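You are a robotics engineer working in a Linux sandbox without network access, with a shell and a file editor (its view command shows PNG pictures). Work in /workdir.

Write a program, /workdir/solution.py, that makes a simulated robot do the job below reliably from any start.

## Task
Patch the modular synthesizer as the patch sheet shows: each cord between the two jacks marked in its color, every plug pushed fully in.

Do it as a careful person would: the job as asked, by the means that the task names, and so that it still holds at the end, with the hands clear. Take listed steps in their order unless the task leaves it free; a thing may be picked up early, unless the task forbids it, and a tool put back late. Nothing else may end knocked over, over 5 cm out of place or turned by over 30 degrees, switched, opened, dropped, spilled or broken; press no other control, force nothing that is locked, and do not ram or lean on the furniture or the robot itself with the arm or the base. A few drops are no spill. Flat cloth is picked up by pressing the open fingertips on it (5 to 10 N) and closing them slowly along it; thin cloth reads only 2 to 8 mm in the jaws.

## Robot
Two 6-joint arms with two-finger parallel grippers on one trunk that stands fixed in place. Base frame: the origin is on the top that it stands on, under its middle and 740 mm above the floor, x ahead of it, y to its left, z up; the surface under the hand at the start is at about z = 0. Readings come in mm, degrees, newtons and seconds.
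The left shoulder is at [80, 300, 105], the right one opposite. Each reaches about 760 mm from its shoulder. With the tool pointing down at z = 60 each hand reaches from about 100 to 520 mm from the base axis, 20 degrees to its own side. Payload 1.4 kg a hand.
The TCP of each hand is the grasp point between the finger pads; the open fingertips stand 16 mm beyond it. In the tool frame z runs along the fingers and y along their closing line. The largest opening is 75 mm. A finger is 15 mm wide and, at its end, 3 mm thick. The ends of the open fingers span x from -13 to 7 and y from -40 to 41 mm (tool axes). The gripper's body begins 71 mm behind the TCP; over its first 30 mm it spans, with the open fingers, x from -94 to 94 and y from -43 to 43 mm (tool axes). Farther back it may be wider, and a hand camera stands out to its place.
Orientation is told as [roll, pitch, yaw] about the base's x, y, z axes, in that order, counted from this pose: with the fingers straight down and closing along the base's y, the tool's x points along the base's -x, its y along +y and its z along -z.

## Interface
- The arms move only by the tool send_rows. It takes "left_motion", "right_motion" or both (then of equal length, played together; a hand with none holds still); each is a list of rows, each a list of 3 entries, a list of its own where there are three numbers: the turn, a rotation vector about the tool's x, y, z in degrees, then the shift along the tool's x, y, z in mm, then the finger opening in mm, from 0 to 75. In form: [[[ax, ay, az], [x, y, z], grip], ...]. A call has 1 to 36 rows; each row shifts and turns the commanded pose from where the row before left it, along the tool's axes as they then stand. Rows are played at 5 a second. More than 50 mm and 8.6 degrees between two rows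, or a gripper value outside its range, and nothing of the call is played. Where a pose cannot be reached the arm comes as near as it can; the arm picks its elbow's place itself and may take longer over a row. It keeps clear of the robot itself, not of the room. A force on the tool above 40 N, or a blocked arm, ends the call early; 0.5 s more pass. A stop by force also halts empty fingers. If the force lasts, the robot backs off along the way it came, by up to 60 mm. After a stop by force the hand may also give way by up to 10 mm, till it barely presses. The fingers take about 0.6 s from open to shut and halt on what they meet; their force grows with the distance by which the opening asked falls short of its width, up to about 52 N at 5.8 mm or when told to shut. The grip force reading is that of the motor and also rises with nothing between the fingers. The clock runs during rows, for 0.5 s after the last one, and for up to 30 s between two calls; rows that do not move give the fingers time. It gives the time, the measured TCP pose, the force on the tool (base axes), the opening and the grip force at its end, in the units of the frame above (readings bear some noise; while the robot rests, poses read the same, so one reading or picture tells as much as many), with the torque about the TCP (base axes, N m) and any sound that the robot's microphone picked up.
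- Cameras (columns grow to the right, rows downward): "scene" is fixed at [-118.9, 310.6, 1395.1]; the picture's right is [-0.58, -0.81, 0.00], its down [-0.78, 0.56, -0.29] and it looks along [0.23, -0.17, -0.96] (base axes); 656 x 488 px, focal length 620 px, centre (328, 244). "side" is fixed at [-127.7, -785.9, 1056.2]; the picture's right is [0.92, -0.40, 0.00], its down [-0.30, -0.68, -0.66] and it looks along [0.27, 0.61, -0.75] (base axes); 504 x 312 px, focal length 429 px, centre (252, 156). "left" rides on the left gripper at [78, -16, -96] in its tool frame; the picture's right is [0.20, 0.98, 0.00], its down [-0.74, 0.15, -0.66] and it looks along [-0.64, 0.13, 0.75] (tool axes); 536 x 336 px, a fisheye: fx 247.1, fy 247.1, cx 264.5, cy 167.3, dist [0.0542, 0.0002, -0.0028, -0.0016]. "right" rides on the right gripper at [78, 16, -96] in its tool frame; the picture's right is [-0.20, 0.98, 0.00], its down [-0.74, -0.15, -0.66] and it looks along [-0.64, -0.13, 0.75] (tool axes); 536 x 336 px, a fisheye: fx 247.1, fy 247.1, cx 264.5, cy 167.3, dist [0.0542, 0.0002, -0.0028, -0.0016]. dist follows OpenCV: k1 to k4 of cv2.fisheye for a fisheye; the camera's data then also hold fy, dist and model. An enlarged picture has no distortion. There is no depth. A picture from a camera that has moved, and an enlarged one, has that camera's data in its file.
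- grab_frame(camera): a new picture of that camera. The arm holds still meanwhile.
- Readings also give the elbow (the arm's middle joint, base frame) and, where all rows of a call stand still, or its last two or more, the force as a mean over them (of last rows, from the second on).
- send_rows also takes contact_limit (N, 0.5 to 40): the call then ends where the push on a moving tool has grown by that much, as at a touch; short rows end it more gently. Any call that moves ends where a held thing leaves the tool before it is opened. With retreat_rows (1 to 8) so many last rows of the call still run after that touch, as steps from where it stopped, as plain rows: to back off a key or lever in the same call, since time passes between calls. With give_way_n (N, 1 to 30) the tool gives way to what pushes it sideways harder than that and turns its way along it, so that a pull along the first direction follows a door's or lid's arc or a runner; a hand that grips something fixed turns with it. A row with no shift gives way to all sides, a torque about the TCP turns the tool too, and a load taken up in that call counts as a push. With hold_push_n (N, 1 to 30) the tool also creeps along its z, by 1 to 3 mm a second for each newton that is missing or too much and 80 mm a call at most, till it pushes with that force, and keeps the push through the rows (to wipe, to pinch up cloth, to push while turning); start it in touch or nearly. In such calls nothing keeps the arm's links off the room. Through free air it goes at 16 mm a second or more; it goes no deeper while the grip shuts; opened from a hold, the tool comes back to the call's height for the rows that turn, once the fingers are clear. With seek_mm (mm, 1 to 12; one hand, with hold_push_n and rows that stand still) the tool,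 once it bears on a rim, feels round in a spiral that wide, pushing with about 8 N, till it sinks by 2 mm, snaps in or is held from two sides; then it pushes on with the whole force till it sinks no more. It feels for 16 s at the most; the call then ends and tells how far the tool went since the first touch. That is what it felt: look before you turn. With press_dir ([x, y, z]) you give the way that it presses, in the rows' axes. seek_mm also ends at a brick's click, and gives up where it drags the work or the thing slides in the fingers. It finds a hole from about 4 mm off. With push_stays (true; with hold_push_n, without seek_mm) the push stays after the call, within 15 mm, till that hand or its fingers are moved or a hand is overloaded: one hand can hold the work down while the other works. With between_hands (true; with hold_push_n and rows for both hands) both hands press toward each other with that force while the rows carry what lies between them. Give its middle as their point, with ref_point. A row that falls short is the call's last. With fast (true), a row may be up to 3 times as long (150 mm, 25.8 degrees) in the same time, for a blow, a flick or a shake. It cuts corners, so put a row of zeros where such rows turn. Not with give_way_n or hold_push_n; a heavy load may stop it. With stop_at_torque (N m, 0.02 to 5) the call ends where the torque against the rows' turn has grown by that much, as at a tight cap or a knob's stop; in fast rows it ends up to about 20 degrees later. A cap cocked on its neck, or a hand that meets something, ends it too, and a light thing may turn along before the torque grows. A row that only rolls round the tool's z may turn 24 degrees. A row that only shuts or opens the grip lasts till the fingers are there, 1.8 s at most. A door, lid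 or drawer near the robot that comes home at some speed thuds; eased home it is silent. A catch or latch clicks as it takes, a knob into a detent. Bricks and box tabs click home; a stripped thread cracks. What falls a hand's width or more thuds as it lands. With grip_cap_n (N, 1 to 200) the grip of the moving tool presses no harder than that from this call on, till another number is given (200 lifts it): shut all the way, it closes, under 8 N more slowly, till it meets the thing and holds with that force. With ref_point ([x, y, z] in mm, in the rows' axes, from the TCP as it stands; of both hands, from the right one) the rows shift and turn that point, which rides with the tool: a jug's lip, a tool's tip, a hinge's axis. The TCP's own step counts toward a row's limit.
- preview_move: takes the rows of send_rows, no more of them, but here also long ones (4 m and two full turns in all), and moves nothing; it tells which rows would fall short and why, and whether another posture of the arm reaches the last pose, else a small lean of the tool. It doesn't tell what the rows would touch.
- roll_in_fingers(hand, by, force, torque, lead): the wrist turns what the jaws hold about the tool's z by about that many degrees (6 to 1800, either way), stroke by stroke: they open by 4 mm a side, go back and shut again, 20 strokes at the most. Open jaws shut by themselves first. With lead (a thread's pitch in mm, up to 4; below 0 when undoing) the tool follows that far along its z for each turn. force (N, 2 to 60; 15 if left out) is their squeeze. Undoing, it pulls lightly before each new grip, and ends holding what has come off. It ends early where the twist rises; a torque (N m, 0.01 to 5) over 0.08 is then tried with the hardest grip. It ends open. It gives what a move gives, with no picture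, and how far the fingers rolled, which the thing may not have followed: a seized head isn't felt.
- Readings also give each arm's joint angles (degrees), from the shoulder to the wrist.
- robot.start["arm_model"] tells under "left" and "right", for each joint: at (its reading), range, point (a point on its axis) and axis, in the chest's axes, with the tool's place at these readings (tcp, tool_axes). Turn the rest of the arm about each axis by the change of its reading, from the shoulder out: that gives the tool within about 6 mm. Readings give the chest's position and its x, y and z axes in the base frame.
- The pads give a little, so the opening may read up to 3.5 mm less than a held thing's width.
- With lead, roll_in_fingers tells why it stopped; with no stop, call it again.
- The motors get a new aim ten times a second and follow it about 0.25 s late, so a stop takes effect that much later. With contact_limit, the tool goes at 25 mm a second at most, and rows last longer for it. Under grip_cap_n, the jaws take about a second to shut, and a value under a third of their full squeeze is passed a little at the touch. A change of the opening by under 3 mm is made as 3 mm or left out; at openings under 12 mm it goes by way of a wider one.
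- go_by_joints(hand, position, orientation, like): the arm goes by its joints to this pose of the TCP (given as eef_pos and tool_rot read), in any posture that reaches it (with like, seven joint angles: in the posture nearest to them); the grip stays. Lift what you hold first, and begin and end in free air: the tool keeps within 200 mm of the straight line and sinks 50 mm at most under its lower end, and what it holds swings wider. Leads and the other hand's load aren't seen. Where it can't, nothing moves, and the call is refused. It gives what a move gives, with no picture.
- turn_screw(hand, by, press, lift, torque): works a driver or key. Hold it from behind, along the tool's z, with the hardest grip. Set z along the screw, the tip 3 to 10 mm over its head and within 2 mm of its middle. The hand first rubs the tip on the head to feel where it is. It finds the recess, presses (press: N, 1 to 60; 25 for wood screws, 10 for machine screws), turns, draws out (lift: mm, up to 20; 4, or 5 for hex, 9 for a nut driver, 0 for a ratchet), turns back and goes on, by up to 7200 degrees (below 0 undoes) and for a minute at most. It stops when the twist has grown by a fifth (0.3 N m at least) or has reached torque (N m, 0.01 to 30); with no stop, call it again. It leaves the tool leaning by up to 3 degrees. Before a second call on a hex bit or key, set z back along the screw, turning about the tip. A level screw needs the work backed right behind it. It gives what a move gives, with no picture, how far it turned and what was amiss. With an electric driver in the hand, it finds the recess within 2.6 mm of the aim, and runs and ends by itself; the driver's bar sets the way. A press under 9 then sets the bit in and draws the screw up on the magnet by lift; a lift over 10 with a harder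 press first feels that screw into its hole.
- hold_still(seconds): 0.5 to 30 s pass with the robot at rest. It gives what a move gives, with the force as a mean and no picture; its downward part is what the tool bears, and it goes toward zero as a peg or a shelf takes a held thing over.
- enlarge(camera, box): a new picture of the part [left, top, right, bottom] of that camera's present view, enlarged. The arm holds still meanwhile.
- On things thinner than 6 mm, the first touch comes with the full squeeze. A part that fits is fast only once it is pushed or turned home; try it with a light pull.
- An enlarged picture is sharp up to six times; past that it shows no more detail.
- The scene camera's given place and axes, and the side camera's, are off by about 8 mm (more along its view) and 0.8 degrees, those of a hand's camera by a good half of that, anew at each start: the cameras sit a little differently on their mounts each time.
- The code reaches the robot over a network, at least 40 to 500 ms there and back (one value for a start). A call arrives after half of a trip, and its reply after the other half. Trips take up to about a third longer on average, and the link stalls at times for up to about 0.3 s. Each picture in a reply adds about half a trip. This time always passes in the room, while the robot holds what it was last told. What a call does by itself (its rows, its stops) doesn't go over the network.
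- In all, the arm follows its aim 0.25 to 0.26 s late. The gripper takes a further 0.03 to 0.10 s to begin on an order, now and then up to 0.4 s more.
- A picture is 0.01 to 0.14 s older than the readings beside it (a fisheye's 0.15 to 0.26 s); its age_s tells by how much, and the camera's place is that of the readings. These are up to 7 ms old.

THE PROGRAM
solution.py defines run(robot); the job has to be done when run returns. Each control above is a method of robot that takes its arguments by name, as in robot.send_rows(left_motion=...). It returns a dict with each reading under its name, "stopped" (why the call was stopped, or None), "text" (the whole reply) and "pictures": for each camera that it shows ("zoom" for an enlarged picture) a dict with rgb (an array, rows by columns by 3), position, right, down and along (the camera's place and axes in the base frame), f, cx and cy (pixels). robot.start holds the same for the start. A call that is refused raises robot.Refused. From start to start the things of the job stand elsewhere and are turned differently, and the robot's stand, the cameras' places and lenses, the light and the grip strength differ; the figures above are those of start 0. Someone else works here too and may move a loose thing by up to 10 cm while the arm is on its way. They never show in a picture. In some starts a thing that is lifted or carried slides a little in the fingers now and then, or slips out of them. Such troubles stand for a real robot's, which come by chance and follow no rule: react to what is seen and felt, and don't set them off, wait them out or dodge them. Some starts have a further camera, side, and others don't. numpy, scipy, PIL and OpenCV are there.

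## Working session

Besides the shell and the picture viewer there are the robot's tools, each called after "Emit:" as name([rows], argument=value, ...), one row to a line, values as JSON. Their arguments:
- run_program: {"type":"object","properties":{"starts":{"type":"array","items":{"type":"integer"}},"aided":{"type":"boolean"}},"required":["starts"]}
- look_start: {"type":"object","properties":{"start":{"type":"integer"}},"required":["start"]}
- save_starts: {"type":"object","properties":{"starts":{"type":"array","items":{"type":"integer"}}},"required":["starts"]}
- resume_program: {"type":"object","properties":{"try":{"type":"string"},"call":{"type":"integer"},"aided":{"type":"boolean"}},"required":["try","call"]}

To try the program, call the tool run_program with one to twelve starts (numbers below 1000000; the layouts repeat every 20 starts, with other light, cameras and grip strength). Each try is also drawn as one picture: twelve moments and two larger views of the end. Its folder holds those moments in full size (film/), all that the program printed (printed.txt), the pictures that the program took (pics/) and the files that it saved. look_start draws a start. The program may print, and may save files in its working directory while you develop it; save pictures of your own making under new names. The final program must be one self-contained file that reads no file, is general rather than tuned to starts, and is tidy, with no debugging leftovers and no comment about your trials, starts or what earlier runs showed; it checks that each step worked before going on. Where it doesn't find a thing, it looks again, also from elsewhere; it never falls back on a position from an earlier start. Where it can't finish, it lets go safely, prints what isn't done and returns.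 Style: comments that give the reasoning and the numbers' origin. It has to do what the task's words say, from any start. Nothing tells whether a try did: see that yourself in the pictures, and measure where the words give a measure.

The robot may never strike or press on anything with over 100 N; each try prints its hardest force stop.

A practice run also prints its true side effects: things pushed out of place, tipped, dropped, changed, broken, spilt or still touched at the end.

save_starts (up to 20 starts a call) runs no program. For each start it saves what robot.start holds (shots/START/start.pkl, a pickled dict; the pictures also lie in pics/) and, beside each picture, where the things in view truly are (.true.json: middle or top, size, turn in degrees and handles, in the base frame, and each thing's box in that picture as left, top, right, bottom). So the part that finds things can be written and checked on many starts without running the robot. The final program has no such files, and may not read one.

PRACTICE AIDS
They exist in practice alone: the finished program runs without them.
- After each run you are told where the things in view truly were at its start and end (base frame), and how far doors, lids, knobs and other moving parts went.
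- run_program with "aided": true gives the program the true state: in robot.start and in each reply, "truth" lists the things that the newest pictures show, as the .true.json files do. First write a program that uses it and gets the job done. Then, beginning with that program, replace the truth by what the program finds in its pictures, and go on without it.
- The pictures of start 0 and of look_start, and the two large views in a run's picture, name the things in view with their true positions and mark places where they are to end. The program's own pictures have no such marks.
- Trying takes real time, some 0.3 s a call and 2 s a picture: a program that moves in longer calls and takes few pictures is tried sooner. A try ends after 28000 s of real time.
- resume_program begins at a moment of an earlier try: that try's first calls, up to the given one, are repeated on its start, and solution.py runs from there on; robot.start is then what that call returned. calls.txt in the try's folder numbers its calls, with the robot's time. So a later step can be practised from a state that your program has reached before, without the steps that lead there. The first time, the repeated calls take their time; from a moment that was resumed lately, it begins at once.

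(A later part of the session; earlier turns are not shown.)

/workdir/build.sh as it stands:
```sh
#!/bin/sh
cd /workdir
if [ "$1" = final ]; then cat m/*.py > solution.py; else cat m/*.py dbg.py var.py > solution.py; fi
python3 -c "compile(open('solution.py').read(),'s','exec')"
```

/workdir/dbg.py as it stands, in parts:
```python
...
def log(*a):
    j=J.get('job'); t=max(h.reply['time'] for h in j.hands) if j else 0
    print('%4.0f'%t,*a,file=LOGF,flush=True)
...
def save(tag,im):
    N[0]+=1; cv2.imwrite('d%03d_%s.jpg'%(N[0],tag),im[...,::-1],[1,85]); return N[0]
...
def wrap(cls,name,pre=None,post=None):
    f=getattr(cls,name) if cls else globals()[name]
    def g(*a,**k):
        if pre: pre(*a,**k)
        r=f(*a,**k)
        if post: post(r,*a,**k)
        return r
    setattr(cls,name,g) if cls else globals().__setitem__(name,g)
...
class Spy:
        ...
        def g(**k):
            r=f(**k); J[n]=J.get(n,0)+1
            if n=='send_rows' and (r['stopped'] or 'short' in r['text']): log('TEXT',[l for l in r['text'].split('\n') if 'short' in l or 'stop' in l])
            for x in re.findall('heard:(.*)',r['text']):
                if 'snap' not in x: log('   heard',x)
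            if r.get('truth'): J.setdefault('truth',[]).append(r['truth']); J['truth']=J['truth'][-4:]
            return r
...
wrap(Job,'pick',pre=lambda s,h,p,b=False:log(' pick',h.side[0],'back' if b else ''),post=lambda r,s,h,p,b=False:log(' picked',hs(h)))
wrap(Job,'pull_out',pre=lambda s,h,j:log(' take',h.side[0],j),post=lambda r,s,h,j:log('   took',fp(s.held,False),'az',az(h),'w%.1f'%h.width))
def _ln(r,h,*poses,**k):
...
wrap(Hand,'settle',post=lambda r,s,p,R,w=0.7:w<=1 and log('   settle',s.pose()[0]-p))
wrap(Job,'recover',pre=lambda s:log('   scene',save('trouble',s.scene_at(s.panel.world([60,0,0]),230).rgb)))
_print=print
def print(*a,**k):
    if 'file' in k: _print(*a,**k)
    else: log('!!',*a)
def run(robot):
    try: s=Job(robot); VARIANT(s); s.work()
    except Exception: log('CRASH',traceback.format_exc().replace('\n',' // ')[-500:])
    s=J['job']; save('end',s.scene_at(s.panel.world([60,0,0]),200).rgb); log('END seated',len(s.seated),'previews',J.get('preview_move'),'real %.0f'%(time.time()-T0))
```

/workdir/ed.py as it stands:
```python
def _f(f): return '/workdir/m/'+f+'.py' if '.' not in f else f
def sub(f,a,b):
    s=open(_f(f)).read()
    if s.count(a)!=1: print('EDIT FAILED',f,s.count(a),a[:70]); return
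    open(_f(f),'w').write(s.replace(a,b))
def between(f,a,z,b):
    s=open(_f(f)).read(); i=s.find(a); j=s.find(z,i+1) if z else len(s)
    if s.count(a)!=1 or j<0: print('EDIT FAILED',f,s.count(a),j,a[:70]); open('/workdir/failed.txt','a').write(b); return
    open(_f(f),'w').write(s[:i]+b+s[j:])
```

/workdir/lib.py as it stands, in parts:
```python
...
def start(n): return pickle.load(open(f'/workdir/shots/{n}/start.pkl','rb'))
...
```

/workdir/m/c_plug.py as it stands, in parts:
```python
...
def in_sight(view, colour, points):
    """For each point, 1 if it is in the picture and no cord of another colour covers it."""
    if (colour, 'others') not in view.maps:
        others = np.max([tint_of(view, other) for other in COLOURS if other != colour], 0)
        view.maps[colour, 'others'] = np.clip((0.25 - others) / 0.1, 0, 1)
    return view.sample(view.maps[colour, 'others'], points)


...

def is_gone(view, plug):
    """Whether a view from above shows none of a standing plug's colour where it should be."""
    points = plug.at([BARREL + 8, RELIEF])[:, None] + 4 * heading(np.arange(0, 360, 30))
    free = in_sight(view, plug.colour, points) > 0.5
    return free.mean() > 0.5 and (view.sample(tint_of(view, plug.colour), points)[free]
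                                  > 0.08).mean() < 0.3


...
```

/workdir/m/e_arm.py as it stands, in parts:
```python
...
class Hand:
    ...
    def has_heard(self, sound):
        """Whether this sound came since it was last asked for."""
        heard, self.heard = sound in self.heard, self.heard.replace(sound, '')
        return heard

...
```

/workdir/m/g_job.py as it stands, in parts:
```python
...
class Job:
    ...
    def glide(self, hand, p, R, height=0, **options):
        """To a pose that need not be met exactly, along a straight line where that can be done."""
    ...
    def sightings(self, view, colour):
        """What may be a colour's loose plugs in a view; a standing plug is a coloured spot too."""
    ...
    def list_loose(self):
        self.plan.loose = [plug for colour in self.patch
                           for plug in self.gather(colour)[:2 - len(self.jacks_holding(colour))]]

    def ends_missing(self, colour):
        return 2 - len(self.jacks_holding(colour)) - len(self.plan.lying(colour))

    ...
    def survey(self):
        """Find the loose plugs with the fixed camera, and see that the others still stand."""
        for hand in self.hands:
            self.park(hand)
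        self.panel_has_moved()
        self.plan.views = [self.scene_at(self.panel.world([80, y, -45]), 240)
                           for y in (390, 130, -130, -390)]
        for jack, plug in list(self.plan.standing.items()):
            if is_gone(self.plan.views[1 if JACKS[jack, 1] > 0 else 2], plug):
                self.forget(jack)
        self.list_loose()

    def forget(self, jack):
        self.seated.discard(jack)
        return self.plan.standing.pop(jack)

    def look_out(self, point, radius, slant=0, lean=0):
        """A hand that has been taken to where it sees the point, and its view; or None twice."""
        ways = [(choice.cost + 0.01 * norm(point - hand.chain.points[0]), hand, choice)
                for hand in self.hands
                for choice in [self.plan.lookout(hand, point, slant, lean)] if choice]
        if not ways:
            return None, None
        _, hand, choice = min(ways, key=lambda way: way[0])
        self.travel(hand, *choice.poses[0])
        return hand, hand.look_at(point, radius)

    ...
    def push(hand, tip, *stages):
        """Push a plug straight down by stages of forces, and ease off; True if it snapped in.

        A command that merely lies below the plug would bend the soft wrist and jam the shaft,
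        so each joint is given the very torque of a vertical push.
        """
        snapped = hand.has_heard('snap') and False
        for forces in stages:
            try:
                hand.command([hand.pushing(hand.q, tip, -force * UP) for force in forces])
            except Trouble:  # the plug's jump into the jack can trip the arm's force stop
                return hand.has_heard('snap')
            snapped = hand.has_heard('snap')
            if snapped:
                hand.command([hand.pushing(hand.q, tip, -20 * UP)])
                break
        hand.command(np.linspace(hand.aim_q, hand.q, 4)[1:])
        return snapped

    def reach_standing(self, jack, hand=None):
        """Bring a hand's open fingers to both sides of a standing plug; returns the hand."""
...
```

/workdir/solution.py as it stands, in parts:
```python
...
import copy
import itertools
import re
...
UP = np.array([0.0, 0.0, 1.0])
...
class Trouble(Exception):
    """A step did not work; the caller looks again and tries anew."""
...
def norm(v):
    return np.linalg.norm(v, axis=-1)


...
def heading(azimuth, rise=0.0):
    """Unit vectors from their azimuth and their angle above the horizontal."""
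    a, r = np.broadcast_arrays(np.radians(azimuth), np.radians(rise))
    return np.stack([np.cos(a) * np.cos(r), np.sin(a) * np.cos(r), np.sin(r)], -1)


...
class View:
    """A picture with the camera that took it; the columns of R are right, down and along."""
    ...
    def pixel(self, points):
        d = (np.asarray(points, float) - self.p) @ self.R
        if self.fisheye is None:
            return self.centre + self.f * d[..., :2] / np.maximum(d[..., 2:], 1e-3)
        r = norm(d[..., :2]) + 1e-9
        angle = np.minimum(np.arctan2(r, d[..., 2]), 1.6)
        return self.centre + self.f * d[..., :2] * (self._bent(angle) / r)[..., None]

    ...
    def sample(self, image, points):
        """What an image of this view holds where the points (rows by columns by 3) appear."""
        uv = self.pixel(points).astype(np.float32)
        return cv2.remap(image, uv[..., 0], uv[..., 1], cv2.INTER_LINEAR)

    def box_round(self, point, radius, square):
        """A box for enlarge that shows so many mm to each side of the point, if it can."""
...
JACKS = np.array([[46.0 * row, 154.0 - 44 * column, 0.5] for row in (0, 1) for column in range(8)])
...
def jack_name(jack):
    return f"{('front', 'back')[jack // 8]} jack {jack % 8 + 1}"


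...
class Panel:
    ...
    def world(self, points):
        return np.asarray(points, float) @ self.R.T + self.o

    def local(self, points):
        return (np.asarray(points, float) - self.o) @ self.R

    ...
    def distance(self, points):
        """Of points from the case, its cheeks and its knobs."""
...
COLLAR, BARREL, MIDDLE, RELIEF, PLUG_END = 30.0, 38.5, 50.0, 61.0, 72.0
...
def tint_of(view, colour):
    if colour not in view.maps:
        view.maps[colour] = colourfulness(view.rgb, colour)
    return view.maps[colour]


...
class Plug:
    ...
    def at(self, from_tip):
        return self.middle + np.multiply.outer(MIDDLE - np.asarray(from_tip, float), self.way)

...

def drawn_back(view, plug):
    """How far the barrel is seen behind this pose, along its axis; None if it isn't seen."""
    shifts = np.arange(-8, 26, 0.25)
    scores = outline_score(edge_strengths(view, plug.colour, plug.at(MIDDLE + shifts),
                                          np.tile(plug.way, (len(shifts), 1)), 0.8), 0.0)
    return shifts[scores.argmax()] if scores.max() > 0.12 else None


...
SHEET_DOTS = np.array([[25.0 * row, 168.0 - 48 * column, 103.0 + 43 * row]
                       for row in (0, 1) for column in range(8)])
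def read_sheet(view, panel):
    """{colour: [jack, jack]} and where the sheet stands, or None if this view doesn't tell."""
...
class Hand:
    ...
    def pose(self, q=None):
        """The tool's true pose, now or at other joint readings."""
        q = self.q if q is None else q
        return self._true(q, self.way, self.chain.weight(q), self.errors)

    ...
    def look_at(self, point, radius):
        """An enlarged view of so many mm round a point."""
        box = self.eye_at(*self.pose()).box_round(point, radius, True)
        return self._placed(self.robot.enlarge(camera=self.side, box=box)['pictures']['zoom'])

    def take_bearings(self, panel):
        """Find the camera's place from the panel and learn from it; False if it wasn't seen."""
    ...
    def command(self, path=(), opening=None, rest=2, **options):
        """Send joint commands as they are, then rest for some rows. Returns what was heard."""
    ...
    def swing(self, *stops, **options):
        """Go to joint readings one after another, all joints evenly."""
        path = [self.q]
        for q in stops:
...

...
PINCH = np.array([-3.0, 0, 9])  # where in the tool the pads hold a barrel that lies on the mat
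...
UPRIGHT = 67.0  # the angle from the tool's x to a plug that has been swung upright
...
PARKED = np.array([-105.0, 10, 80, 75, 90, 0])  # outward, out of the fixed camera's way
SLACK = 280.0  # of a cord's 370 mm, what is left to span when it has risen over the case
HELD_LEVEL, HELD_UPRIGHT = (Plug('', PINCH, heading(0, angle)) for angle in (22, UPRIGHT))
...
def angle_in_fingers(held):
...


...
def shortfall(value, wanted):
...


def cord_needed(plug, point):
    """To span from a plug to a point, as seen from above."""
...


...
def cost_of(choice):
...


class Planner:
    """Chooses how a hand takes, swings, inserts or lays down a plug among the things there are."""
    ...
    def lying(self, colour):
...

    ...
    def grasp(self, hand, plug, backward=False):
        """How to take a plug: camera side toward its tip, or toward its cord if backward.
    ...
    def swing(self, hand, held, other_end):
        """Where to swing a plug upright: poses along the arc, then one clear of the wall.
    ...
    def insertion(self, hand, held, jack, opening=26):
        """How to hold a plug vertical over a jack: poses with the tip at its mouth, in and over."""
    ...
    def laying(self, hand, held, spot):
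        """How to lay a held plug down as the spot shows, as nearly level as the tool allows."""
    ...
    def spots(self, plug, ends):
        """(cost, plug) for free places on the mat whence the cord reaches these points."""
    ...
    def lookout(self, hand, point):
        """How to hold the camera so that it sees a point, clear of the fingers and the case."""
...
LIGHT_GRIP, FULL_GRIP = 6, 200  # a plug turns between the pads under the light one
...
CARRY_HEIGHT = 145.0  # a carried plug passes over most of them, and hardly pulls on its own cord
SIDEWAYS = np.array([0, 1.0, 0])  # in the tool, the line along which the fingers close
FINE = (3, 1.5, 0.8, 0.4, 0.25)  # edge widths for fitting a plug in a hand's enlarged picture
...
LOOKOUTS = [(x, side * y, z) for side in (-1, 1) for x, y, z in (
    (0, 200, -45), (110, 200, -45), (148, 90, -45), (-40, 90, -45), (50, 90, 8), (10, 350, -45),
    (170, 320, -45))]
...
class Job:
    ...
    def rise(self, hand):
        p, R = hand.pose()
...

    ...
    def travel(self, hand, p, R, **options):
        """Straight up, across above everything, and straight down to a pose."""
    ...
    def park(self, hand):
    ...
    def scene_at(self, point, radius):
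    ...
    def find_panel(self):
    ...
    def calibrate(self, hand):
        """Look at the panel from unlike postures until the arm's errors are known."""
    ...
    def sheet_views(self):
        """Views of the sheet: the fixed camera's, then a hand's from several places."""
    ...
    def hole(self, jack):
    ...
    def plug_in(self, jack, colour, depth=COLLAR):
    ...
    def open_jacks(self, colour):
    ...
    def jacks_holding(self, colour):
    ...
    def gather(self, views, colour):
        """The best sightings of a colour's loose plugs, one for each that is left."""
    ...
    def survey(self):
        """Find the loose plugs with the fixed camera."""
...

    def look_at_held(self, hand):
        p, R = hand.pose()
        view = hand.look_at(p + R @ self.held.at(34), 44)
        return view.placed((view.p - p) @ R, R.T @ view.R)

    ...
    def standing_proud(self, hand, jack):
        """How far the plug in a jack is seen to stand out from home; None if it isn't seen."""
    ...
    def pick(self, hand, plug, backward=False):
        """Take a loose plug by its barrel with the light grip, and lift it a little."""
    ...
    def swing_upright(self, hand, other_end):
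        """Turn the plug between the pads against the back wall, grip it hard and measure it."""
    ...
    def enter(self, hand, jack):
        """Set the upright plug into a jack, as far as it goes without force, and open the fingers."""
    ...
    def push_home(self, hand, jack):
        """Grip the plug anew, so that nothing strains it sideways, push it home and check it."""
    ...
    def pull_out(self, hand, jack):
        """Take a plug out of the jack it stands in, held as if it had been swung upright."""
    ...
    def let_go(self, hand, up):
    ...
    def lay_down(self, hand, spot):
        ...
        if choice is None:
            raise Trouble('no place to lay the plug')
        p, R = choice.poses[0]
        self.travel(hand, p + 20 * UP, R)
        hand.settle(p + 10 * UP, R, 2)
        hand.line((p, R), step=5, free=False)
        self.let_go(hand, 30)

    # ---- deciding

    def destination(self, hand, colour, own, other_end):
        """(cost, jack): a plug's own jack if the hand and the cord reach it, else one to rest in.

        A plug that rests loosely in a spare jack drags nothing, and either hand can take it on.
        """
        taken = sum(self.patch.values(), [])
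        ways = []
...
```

View /workdir/v/a.png

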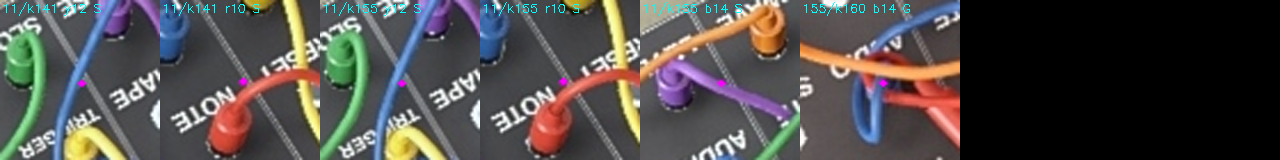

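```bash
cd /workdir; cat > e1.py <<'E'
from ed import *
between('c_plug','def is_gone(','def drawn_back(','''def colour_share(view, plug):
    """How much of a standing plug shows its colour from above; a half if cords cover it."""
    points = plug.at([BARREL + 8, RELIEF])[:, None] + 4 * heading(np.arange(0, 360, 30))
    free = in_sight(view, plug.colour, points) > 0.5
    coloured = view.sample(tint_of(view, plug.colour), points) > 0.08
    return coloured[free].mean() if free.mean() > 0.5 else 0.5


''')
sub('g_job','''            if is_gone(self.plan.views[1 if JACKS[jack, 1] > 0 else 2], plug):
                self.forget(jack)
        self.list_loose()
''','''            if self.share_seen(plug) < 0.3 and self.inspect(jack) is None:
                self.forget(jack)
        self.list_loose()

    def share_seen(self, plug):
        view = min(self.plan.views, key=lambda v: norm(v.pixel(plug.middle) - v.size / 2))
        return colour_share(view, plug)
''')
between('g_job','    def look_out(','    def look_at_held','''    def look_out(self, point, slant=0, lean=0):
        """Take a hand to where it sees the point; returns the hand, or None if neither can."""
        ways = [(choice.cost + 0.01 * norm(point - hand.chain.points[0]), hand, choice)
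                for hand in self.hands
                for choice in [self.plan.lookout(hand, point, slant, lean)] if choice]
        _, hand, choice = min(ways, key=lambda way: way[0], default=[None] * 3)
        if hand:
            self.travel(hand, *choice.poses[0], opening=40)
        return hand

    def inspect(self, jack):
        """How far a plug stands out, from up to three sides; None if it isn't seen at all."""
        readings = []
        for slant in (30, -30, 0):
            hand = self.look_out(self.hole(jack) + 20 * UP, slant, -30)
            if hand:
                hand.take_bearings(self.panel)
                readings += [r for r in [self.standing_proud(hand, jack)] if r is not None]
            if readings and abs(readings[-1]) < 4:
                break
        return min(readings, key=abs, default=None)

    def search(self, colour):
        """Find a colour's missing plugs with the hands' cameras, which see behind the case too."""
        for jack in set(range(len(JACKS))) - set(self.plan.standing):
            plug = self.plug_in(jack, colour, COLLAR - RESTING)
            if self.ends_missing(colour) and self.share_seen(plug) > 0.8:
                self.plan.standing[jack] = plug  # it may have been left there by mishap
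                if self.inspect(jack) is None:
                    self.forget(jack)
                self.list_loose()
        near = self.last_seen.get(colour, self.panel.o)
        faint = self.gather(colour, -12)[len(self.plan.lying(colour)):][:2]
        for point in [plug.middle for plug in faint] + sorted(
                self.panel.world(LOOKOUTS), key=lambda point: norm(point - near)):
            hand = self.ends_missing(colour) and self.look_out(point)
            if hand:
                self.closer += self.sightings(hand.look_at(point, 100), colour)
                self.list_loose()

''')
sub('g_job','''        snapped = hand.has_heard('snap') and False
''','''        hand.has_heard('snap')
''')
between('g_job','    # ---- deciding',None,'''    def draw_out(self, colour):
        """Lift a cord high by one end and lay it down again, so that its other end comes free."""
        jack = self.jacks_holding(colour)[0]
        hand = self.reach_standing(jack)
        self.pull_out(hand, jack)
        self.rise(hand)
        hand.command(rest=2, grip_cap_n=2 * LIGHT_GRIP)
        spot = self.free_spot(hand, self.panel.world([160, 0, 0]) + 100 * (hand.p[1] > 0) * UP)
        p, R = hand.pose()
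        for point in (p, spot.at(-120)):
            self.glide(hand, point, R, HANGING_HEIGHT, free=False)
        self.last_seen[colour] = spot.at(-60)
        self.lay_down(hand, spot)

    def free_spot(self, hand, near):
        for _, spot in self.plan.spots(self.held, [near]):
            if self.plan.laying(hand, self.held, spot):
                return spot
        raise Trouble('there is no place to lay the plug')

    # ---- deciding

    def must_pass(self, colour, jack, other):
        """Whether the cord's other end would yet have to pass an end that is in this own jack."""
        second, = set(self.patch[colour]) - {jack}
        sides = np.array([self.panel.local(other.middle)[1], JACKS[second, 1]]) - JACKS[jack, 1]
        return sides.prod() < -100

    def destination(self, hand, plug, other):
        """(cost, jack): one of a plug's own if the hand and the cord reach it, else one to rest in.

        A plug that rests loosely in a spare jack drags nothing, and either hand can take it on.
        """
        own = [jack for jack in self.patch[plug.colour] if jack not in self.plan.standing]
        anchored = any(other is standing for standing in self.plan.standing.values())
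        ways = []
        for jack in set(range(len(JACKS))) - set(self.plan.standing):
            span = cord_needed(other, self.hole(jack))
            # A loose end is dragged along, and should stay out on the open mat.
            cost = 3 * shortfall(SLACK, span) if anchored else 0.6 * shortfall(170, span)
            if jack in own:
                cost += 15 * self.must_pass(plug.colour, jack, other) * anchored
            else:
                cost += (45 + 25 * (jack - 8 in self.plan.standing)
                         + 0.1 * norm(JACKS[own] - JACKS[jack]).min())
            ways.append((cost, jack))
        best = np.inf, None
        for cost, jack in sorted(ways):
            if cost < best[0]:
                cost += cost_of(self.plan.insertion(hand, HELD_UPRIGHT, jack))
                best = min(best, (cost, jack), key=lambda way: way[0])
        return best

    def carry_to(self, hand, jack, other, measured):
        """Take the held plug to a jack; it is swung upright first unless it is known to be."""
        colour = self.held.colour
        for _ in range(4):
            if not measured:
                self.swing_upright(hand, other.at(PLUG_END))
            measured = False
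            if angle_in_fingers(self.held) >= UPRIGHT - 11:
                try:
                    self.enter(hand, jack)
                    break
                except Missed:
                    continue
        else:
            raise Trouble(f'the {colour} plug would not go into {jack_name(jack)}')
        # Ends that pass each other twist their cord. A plug that only rests in its jack turns
        # with it, so it is pushed home only when the other end won't pass it any more.
        if jack in self.patch[colour] and len(self.jacks_holding(colour)) == 2 \\
                and not self.must_pass(colour, jack, other):
            self.push_home(hand, jack)
        else:
            self.let_go(hand, 35)

    def bring(self, plug, other):
        """Lay a plug that is turned the wrong way, or too far off, where it can be taken on."""
        grasps = [(choice.cost + 20 * backward, hand, backward) for hand in self.hands
                  for backward in (False, True)
                  for choice in [self.plan.grasp(hand, plug, backward)] if choice]
        best = np.inf, None, None, None
        for cost, spot in self.plan.spots(plug, [other.at(PLUG_END)])[:200]:
            if not grasps or cost + min(g[0] for g in grasps) >= best[0]:
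                break
            ways = []
            for effort, hand, backward in grasps:
                held = Plug(plug.colour, PINCH, heading(180 * backward, 0 if backward else 8))
                ways.append((effort + cost_of(self.plan.laying(hand, held, spot)), hand, backward))
            effort, hand, backward = min(ways, key=lambda way: way[0])
            if cost + effort < best[0]:
                cost += effort + min(cost_of(self.plan.grasp(h, spot)) for h in self.hands)
                best = min(best, (cost, spot, hand, backward), key=lambda way: way[0])
        _, spot, hand, backward = best
        if spot is not None:
            self.pick(hand, plug, backward)
            self.last_seen[plug.colour] = spot.middle
            self.lay_down(hand, spot)
        return spot is not None

    def finish(self, colour):
        """Both ends are in their jacks: push one home, setting it in anew if that has failed."""
        jack = self.open_jacks(colour)[0]
        hand = self.reach_standing(jack)
        if self.failures[colour] % 2:
            self.pull_out(hand, jack)
            self.carry_to(hand, jack, self.plan.standing[self.jacks_holding(colour)[0]], True)
        else:
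            self.push_home(hand, jack)

    def move_loose(self, colour):
        """Take an end off the mat, the one nearer to the case first."""
        loose = sorted(self.plan.lying(colour), key=lambda plug: self.panel.distance(plug.middle))
        ends = loose + [self.plan.standing[jack] for jack in self.jacks_holding(colour)]
        ways = []
        for (k, plug), hand in itertools.product(enumerate(loose), self.hands):
            other = ends[-1 - k]  # the plug itself, if the other end is hidden
            cost = cost_of(self.plan.grasp(hand, plug)) + 60 * k
            if cost < np.inf:
                cost += cost_of(self.plan.swing(hand, HELD_LEVEL, other.at(PLUG_END)))
                more, jack = self.destination(hand, plug, other)
                ways.append((cost + more, hand, plug, jack, other))
        cost, hand, plug, jack, other = min(ways, key=lambda way: way[0], default=[np.inf] * 5)
        if cost < np.inf:
            self.last_seen[colour] = (other if len(loose) == 2 else plug).middle
            self.pick(hand, plug)
            self.carry_to(hand, jack, other, False)
        elif not any(self.bring(plug, ends[-1 - k]) for k, plug in enumerate(loose)):
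            self.mistaken += loose
            raise Trouble(f"a {colour} plug {'cannot be reached' if loose else 'was not found'}")

    def move_resting(self, colour):
        """Both ends stand in jacks: take one that isn't in its own nearer to it."""
        jacks, ways = self.jacks_holding(colour), []
        for source, hand in itertools.product(set(jacks) - set(self.patch[colour]), self.hands):
            plug, other = (self.plan.standing[jack] for jack in (source, sum(jacks) - source))
            cost, jack = self.destination(hand, plug, other)
            cost += cost_of(self.plan.insertion(hand, HELD_UPRIGHT, source, 28))
            # The end that lags behind goes first, as it lets the other one reach farther.
            cost -= 0.1 * norm(JACKS[self.open_jacks(colour)] - JACKS[source]).min()
            ways.append((cost, hand, source, jack, other))
        cost, hand, source, jack, other = min(ways, key=lambda way: way[0])
        if cost == np.inf:
            raise Trouble(f'a jack of the {colour} cord cannot be reached')
        self.pull_out(self.reach_standing(source, hand), source)
        self.carry_to(hand, jack, other, True)

    def advance(self, colour):
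        """Do the next thing that this cord needs."""
        if self.ends_missing(colour) and self.failures[colour] % 4 != 3:
            self.search(colour)
        jacks = self.jacks_holding(colour)
        if set(jacks) == set(self.patch[colour]):
            self.finish(colour)
        elif len(jacks) == 2:
            self.move_resting(colour)
        elif jacks and self.failures[colour] % 4 == 3:
            self.draw_out(colour)
        else:
            self.move_loose(colour)

    def recover(self):
        """After trouble: lay down what is still held, and get the fingers open and clear."""
        for hand in self.hands:
            try:
                if self.held is not None and hand.opening == 0 and hand.width > 5:
                    ends = [self.hole(jack) for jack in self.jacks_holding(self.held.colour)]
                    ends.append(self.last_seen.get(self.held.colour, hand.p))
                    self.lay_down(hand, self.free_spot(hand, ends[0]))
            finally:
                if hand.opening == 0:
                    self.let_go(hand, 25)
        self.held = None

    def hindrance(self, colour):
        """How much this cord, once it is in, will be in the way of the cords still to come.

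        From a front jack it arches over the back jack behind it, and toward its other end.
        """
        to_come = [c for c in self.patch if c != colour and self.open_jacks(c)]
        wanted, total = sum(map(self.open_jacks, to_come), []), 0
        for jack, second in itertools.permutations(self.patch[colour]):
            total += 2 * (jack + 8 in wanted)
            total += jack < 8 and jack + 8 + np.sign(second % 8 - jack) in wanted
        return total

    def next_colour(self):
        """A cord that is half done; else the least hindering and nearest; None if none is left.

        A cord that keeps failing waits until the others are done.
        """
        def rank(colour):
            nearness = [self.panel.distance(plug.middle) for plug in self.plan.lying(colour)]
            return (self.failures[colour] // 6, -len(self.jacks_holding(colour)),
                    self.hindrance(colour), min(nearness, default=999))
        left = [c for c in self.patch if self.open_jacks(c) and self.failures[c] < 12]
        return min(left, key=rank, default=None)

    def all_home(self):
        """Look at every plug once more: work on later cords may have pulled one up."""
        popped = [hand.has_heard('pop') for hand in self.hands]
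        for jack in sorted(self.seated, key=lambda jack: jack % 8):
            proud = self.inspect(jack)
            if any(popped) if proud is None else proud > 5:
                self.seated.discard(jack)
        return self.next_colour() is None

    def prepare(self):
        for hand in self.hands:
            hand.swing(hand.q + [0, 0, -12, -8, 0, 0], PARKED)
        self.panel = self.find_panel()
        self.plan = Planner(self.panel, self.hands, self.panel.world(SHEET_DOTS + [350, 0, -61]))
        for hand in self.hands:
            self.calibrate(hand)
        for hand in self.hands:
            self.park(hand)
        reading = next(filter(None, (read_sheet(v, self.panel) for v in self.sheet_views())), None)
        if reading is None:
            raise Trouble('the patch sheet could not be read')
        self.patch, self.plan.sheet = reading

    def work(self):
        self.prepare()
        for _ in range(70):  # a cord takes about four steps if nothing goes wrong
            colour = None
            try:
                self.recover()
                self.survey()
                colour = self.next_colour()
                if colour is not None:
                    self.advance(colour)
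                    self.failures[colour] = 0
                elif self.all_home():
                    return
            except (Trouble, self.robot.Refused) as trouble:
                print(f'Trying again: {trouble}.')
                if colour is not None:
                    self.failures[colour] += 1

    def leave(self):
        """Take the hands clear, and tell what isn't done."""
        for step in [self.recover] + [functools.partial(self.park, hand) for hand in self.hands]:
            try:
                step()
            except (Trouble, self.robot.Refused) as trouble:
                print(f'While clearing the hands: {trouble}.')
        left = [f'{colour} in {jack_name(jack)}' for colour in self.patch
                for jack in self.open_jacks(colour)]
        print('Not done: ' + (', '.join(left) or 'any cord') + '.' if left or not self.patch
              else 'All cords are patched and all plugs are home.')


def run(robot):
    job = Job(robot)
    try:
        job.work()
    except (Trouble, robot.Refused) as trouble:
        print(f'Giving up: {trouble}.')
    job.leave()
''')
sub('a_geom','import itertools','import functools\nimport itertools')
sub('g_job','SIDEWAYS = np','HANGING_HEIGHT = 420.0  # a cord that is held by one end hangs free\nSIDEWAYS = np')
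sub('dbg.py',"wrap(Job,'recover',pre=lambda s:log('   scene',save('trouble',s.scene_at(s.panel.world([60,0,0]),230).rgb)))\n","wrap(Job,'inspect',pre=lambda s,j:log(' inspect',j))\nwrap(Job,'draw_out',pre=lambda s,c:log(' DRAW OUT',c))\n")
sub('dbg.py',"    else: log('!!',*a)","""    else:
        s=J['job']; log('!!',*a,save('trouble',s.scene_at(s.panel.world([60,0,0]),230).rgb))""")
sub('dbg.py',"VARIANT(s); s.work()","VARIANT(s); s.work(); s.leave()")
sub('dbg.py',"wrap(Job,'pull_out',pre=lambda s,h,j:log(' take',h.side[0],j),post","wrap(Job,'reach_standing',pre=lambda s,j,h=None:log(' reach',j))\nwrap(Job,'pull_out',post")
sub('dbg.py',"log('   took',fp","log('   took',h.side[0],fp")
E
python3 e1.py; cp var.py old/var_021.py; cat > var.py <<'E'
def VARIANT(s):
    seed=int(s.robot.start['pictures']['scene']['rgb'].sum())%1000
    OFF={}
    def tr(tag,c,pic=False):
        r=s.robot.grab_frame(camera='scene'); T=r.get('truth',[])
        out=[]
        for t in T:
            if t['name']==c+' patch plug': out.append('%s t%d y%d'%(s.panel.local(np.array(t['centre'])+OFF['o']).round().astype(int),t.get('tilt',-1),t.get('yaw',-1)))
            if t['name']==c+' patch cord': out.append('top%d'%t['top_z'])
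        n=''
        if pic and 'side' in s.robot.start['pictures']:
            v=View(s.robot.start['pictures']['side']); n=save('side',s.robot.enlarge(camera='side',box=v.box_round(s.panel.world([40,0,70]),190,False))['pictures']['zoom']['rgb'])
        elif pic: n=save('top',s.scene_at(s.panel.world([60,30,40]),190).rgb)
        log('  T',tag,*out,n)
    def work():
        global CARRY_HEIGHT
        s.prepare(); s.survey()
        T=np.unique([t['centre'] for l in J['truth'] for t in l if t['name']=='yellow patch plug'],axis=0)
        OFF['o']=np.mean([p.at(36) for p in s.plan.lying('yellow')],0)-T.mean(0); OFF['o'][2]=0
        L=s.hands[0]
        for c,rest,far,H in (('yellow',8,12,145),('green',0,4,120),('blue',9,14,120)):
          try:
            CARRY_HEIGHT=H if seed%2 else 265-H
            log('CORD',c,CARRY_HEIGHT)
            s.survey(); A,B=sorted(s.plan.lying(c),key=lambda p:s.panel.distance(p.middle))
            s.pick(L,A); tr('picked',c); s.swing_upright(L,B.at(72)); tr('swung',c); s.enter(L,rest); tr('in',c); s.let_go(L,35)
            s.survey(); tr('parked',c,1)
            if s.ends_missing(c): s.search(c)
            B=s.plan.lying(c)[0]; A=s.plan.standing[rest]
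            s.pick(L,B); s.swing_upright(L,A.at(72)); tr('swung',c)
            if c=='yellow':
                s.rise(L)
                for j in (4,5,6,7):
                    ch=s.plan.insertion(L,s.held,j)
                    if ch is None: continue
                    p,R=ch.poses[0]
                    for h in(95,120,145):
                        s.glide(L,p+(h-61)*UP,R); tr('j%d h%d'%(j,h),c,h==120)
                        if h==145: log('   slid',drawn_back(s.look_at_held(L),s.held))
                    s.glide(L,p+34*UP,R)
            s.carry_to(L,far,A,True); tr('in',c)
            s.survey(); tr('parked',c,1)
            while s.open_jacks(c):
                s.advance(c); s.survey(); tr('parked',c,1)
          except Exception as t:
            print(traceback.format_exc().replace('\n','//')[-200:]); s.recover()
        s.all_home()
    s.work=work
E
./build.sh; python3 -m pyflakes solution.py 2>/dev/null | head
```

```text
(no output)
```

Emit:
run_program(starts=[0,22,66], aided=true)

```text
start 0: the program ran to its end; ended at 945 s after 613 calls; force stops 0; side effects: none; picture: runs/022_start0/film.png
truly, at the start (base frame, mm): red patch cord middle [389.0, -239.0, 12.0]; red patch plug middle [259.0, -228.0, 16.0], turned -86.0 degrees; red patch plug middle [262.0, -268.0, 16.0], turned -86.0 degrees; yellow patch cord middle [348.0, 330.0, 12.0]; yellow patch plug middle [218.0, 341.0, 16.0], turned -86.0 degrees; yellow patch plug middle [221.0, 301.0, 16.0], turned -86.0 degrees; blue patch cord middle [336.0, 490.0, 12.0]; blue patch plug middle [207.0, 500.0, 16.0], turned -86.0 degrees; blue patch plug middle [210.0, 461.0, 16.0], turned -86.0 degrees; green patch cord middle [342.0, 410.0, 12.0]; green patch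 plug middle [213.0, 421.0, 16.0], turned -86.0 degrees; green patch plug middle [215.0, 381.0, 16.0], turned -86.0 degrees; orange patch cord middle [394.0, -318.0, 12.0]; orange patch plug middle [265.0, -308.0, 16.0], turned -86.0 degrees; orange patch plug middle [268.0, -347.0, 16.0], turned -86.0 degrees; purple patch cord middle [383.0, -159.0, 12.0]
truly, at the end (base frame, mm): red patch cord middle [389.0, -239.0, 12.0]; red patch plug middle [259.0, -228.0, 16.0], turned -86.0 degrees; red patch plug middle [262.0, -268.0, 16.0], turned -86.0 degrees; yellow patch cord middle [302.0, 114.0, 86.0]; yellow patch plug middle [263.0, 71.0, 69.0], turned 173.0 degrees; yellow patch plug middle [277.0, 234.0, 80.0], turned -77.0 degrees; blue patch cord middle [294.0, 47.0, 115.0]; blue patch plug middle [286.0, -12.0, 68.0], turned -104.0 degrees; blue patch plug middle [280.0, 189.0, 79.0], turned -74.0 degrees; green patch cord middle [272.0, -29.0, 80.0]; green patch plug middle [255.0, 107.0, 71.0], turned 75.0 degrees; green patch plug middle [299.0, -73.0, 67.0], turned -76.0 degrees; orange patch cord middle [394.0, -318.0, 12.0]; orange patch plug middle [265.0, -308.0, 16.0], turned -85.0 degrees; orange patch plug middle [268.0, -347.0, 16.0], turned -86.0 degrees; purple patch cord middle [383.0, -159.0, 12.0]

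start 22: the program ran to its end; ended at 708 s after 423 calls; force stops 0; side effects: none; picture: runs/022_start22/film.png
truly, at the start (base frame, mm): red patch cord middle [319.0, -152.0, 12.0]; red patch plug middle [192.0, -127.0, 16.0], turned -92.0 degrees; red patch plug middle [190.0, -167.0, 16.0], turned -92.0 degrees; yellow patch cord middle [339.0, 418.0, 12.0]; yellow patch plug middle [212.0, 442.0, 16.0], turned -92.0 degrees; yellow patch plug middle [211.0, 402.0, 16.0], turned -92.0 degrees; blue patch cord middle [345.0, 578.0, 12.0]; blue patch plug middle [218.0, 602.0, 16.0], turned -92.0 degrees; blue patch plug middle [216.0, 562.0, 16.0], turned -92.0 degrees; green patch cord middle [342.0, 498.0, 12.0]; green patch plug middle [215.0, 522.0, 16.0], turned -92.0 degrees; green patch plug middle [213.0, 482.0, 16.0], turned -92.0 degrees; orange patch cord middle [316.0, -232.0, 12.0]; orange patch plug middle [189.0, -207.0, 16.0], turned -92.0 degrees; orange patch plug middle [188.0, -247.0, 16.0], turned -92.0 degrees; purple patch cord middle [322.0, -72.0, 12.0]
truly, at the end (base frame, mm): red patch cord middle [319.0, -152.0, 12.0]; red patch plug middle [192.0, -127.0, 16.0], turned -92.0 degrees; red patch plug middle [190.0, -167.0, 16.0], turned -92.0 degrees; yellow patch cord middle [313.0, 193.0, 82.0]; yellow patch plug middle [395.0, 175.0, 17.0], turned 150.0 degrees; yellow patch plug middle [259.0, 330.0, 80.0], turned -153.0 degrees; blue patch cord middle [247.0, 147.0, 90.0]; blue patch plug middle [291.0, 93.0, 69.0], turned 163.0 degrees; blue patch plug middle [257.0, 285.0, 80.0], turned -53.0 degrees; green patch cord middle [207.0, 210.0, 94.0]; green patch plug middle [249.0, 206.0,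 69.0], turned -139.0 degrees; green patch plug middle [213.0, 331.0, 80.0], turned -167.0 degrees; orange patch cord middle [316.0, -232.0, 12.0]; orange patch plug middle [189.0, -207.0, 16.0], turned -92.0 degrees; orange patch plug middle [187.0, -247.0, 16.0], turned -91.0 degrees; purple patch cord middle [322.0, -72.0, 12.0]

start 66: the program ran to its end; ended at 504 s after 330 calls; force stops 0; side effects: none; picture: runs/022_start66/film.png
truly, at the start (base frame, mm): red patch cord middle [363.0, -241.0, 12.0]; red patch plug middle [235.0, -220.0, 16.0], turned -90.0 degrees; red patch plug middle [235.0, -260.0, 16.0], turned -90.0 degrees; yellow patch cord middle [366.0, 329.0, 12.0]; yellow patch plug middle [238.0, 350.0, 16.0], turned -90.0 degrees; yellow patch plug middle [238.0, 310.0, 16.0], turned -90.0 degrees; blue patch cord middle [367.0, 489.0, 12.0]; blue patch plug middle [239.0, 510.0, 16.0], turned -90.0 degrees; blue patch plug middle [239.0, 470.0, 16.0], turned -90.0 degrees; green patch cord middle [366.0, 410.0, 12.0]; green patch plug middle [238.0, 430.0, 16.0], turned -90.0 degrees; green patch plug middle [238.0, 390.0, 16.0], turned -90.0 degrees; orange patch cord middle [363.0, -321.0, 12.0]; orange patch plug middle [235.0, -300.0, 16.0], turned -90.0 degrees; orange patch plug middle [235.0, -340.0, 16.0], turned -90.0 degrees; purple patch cord middle [364.0, -161.0, 12.0]
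truly, at the end (base frame, mm): red patch cord middle [363.0, -241.0, 12.0]; red patch plug middle [235.0, -220.0, 16.0], turned -91.0 degrees; red patch plug middle [235.0, -260.0, 16.0], turned -89.0 degrees; yellow patch cord middle [392.0, 282.0, 36.0]; yellow patch plug middle [263.0, 335.0, 16.0], turned -105.0 degrees; yellow patch plug middle [280.0, 253.0, 69.0], turned -119.0 degrees; blue patch cord middle [429.0, 312.0, 23.0]; blue patch plug middle [342.0, 389.0, 16.0], turned -117.0 degrees; blue patch plug middle [313.0, 369.0, 17.0], turned 164.0 degrees; green patch cord middle [230.0, 106.0, 113.0]; green patch plug middle [245.0, 76.0, 68.0], turned -144.0 degrees; green patch plug middle [242.0, 238.0, 81.0], turned -74.0 degrees; orange patch cord middle [363.0, -321.0, 12.0]; orange patch plug middle [235.0, -300.0, 16.0], turned -91.0 degrees; orange patch plug middle [235.0, -340.0, 16.0], turned -90.0 degrees; purple patch cord middle [364.0, -161.0, 12.0]
```

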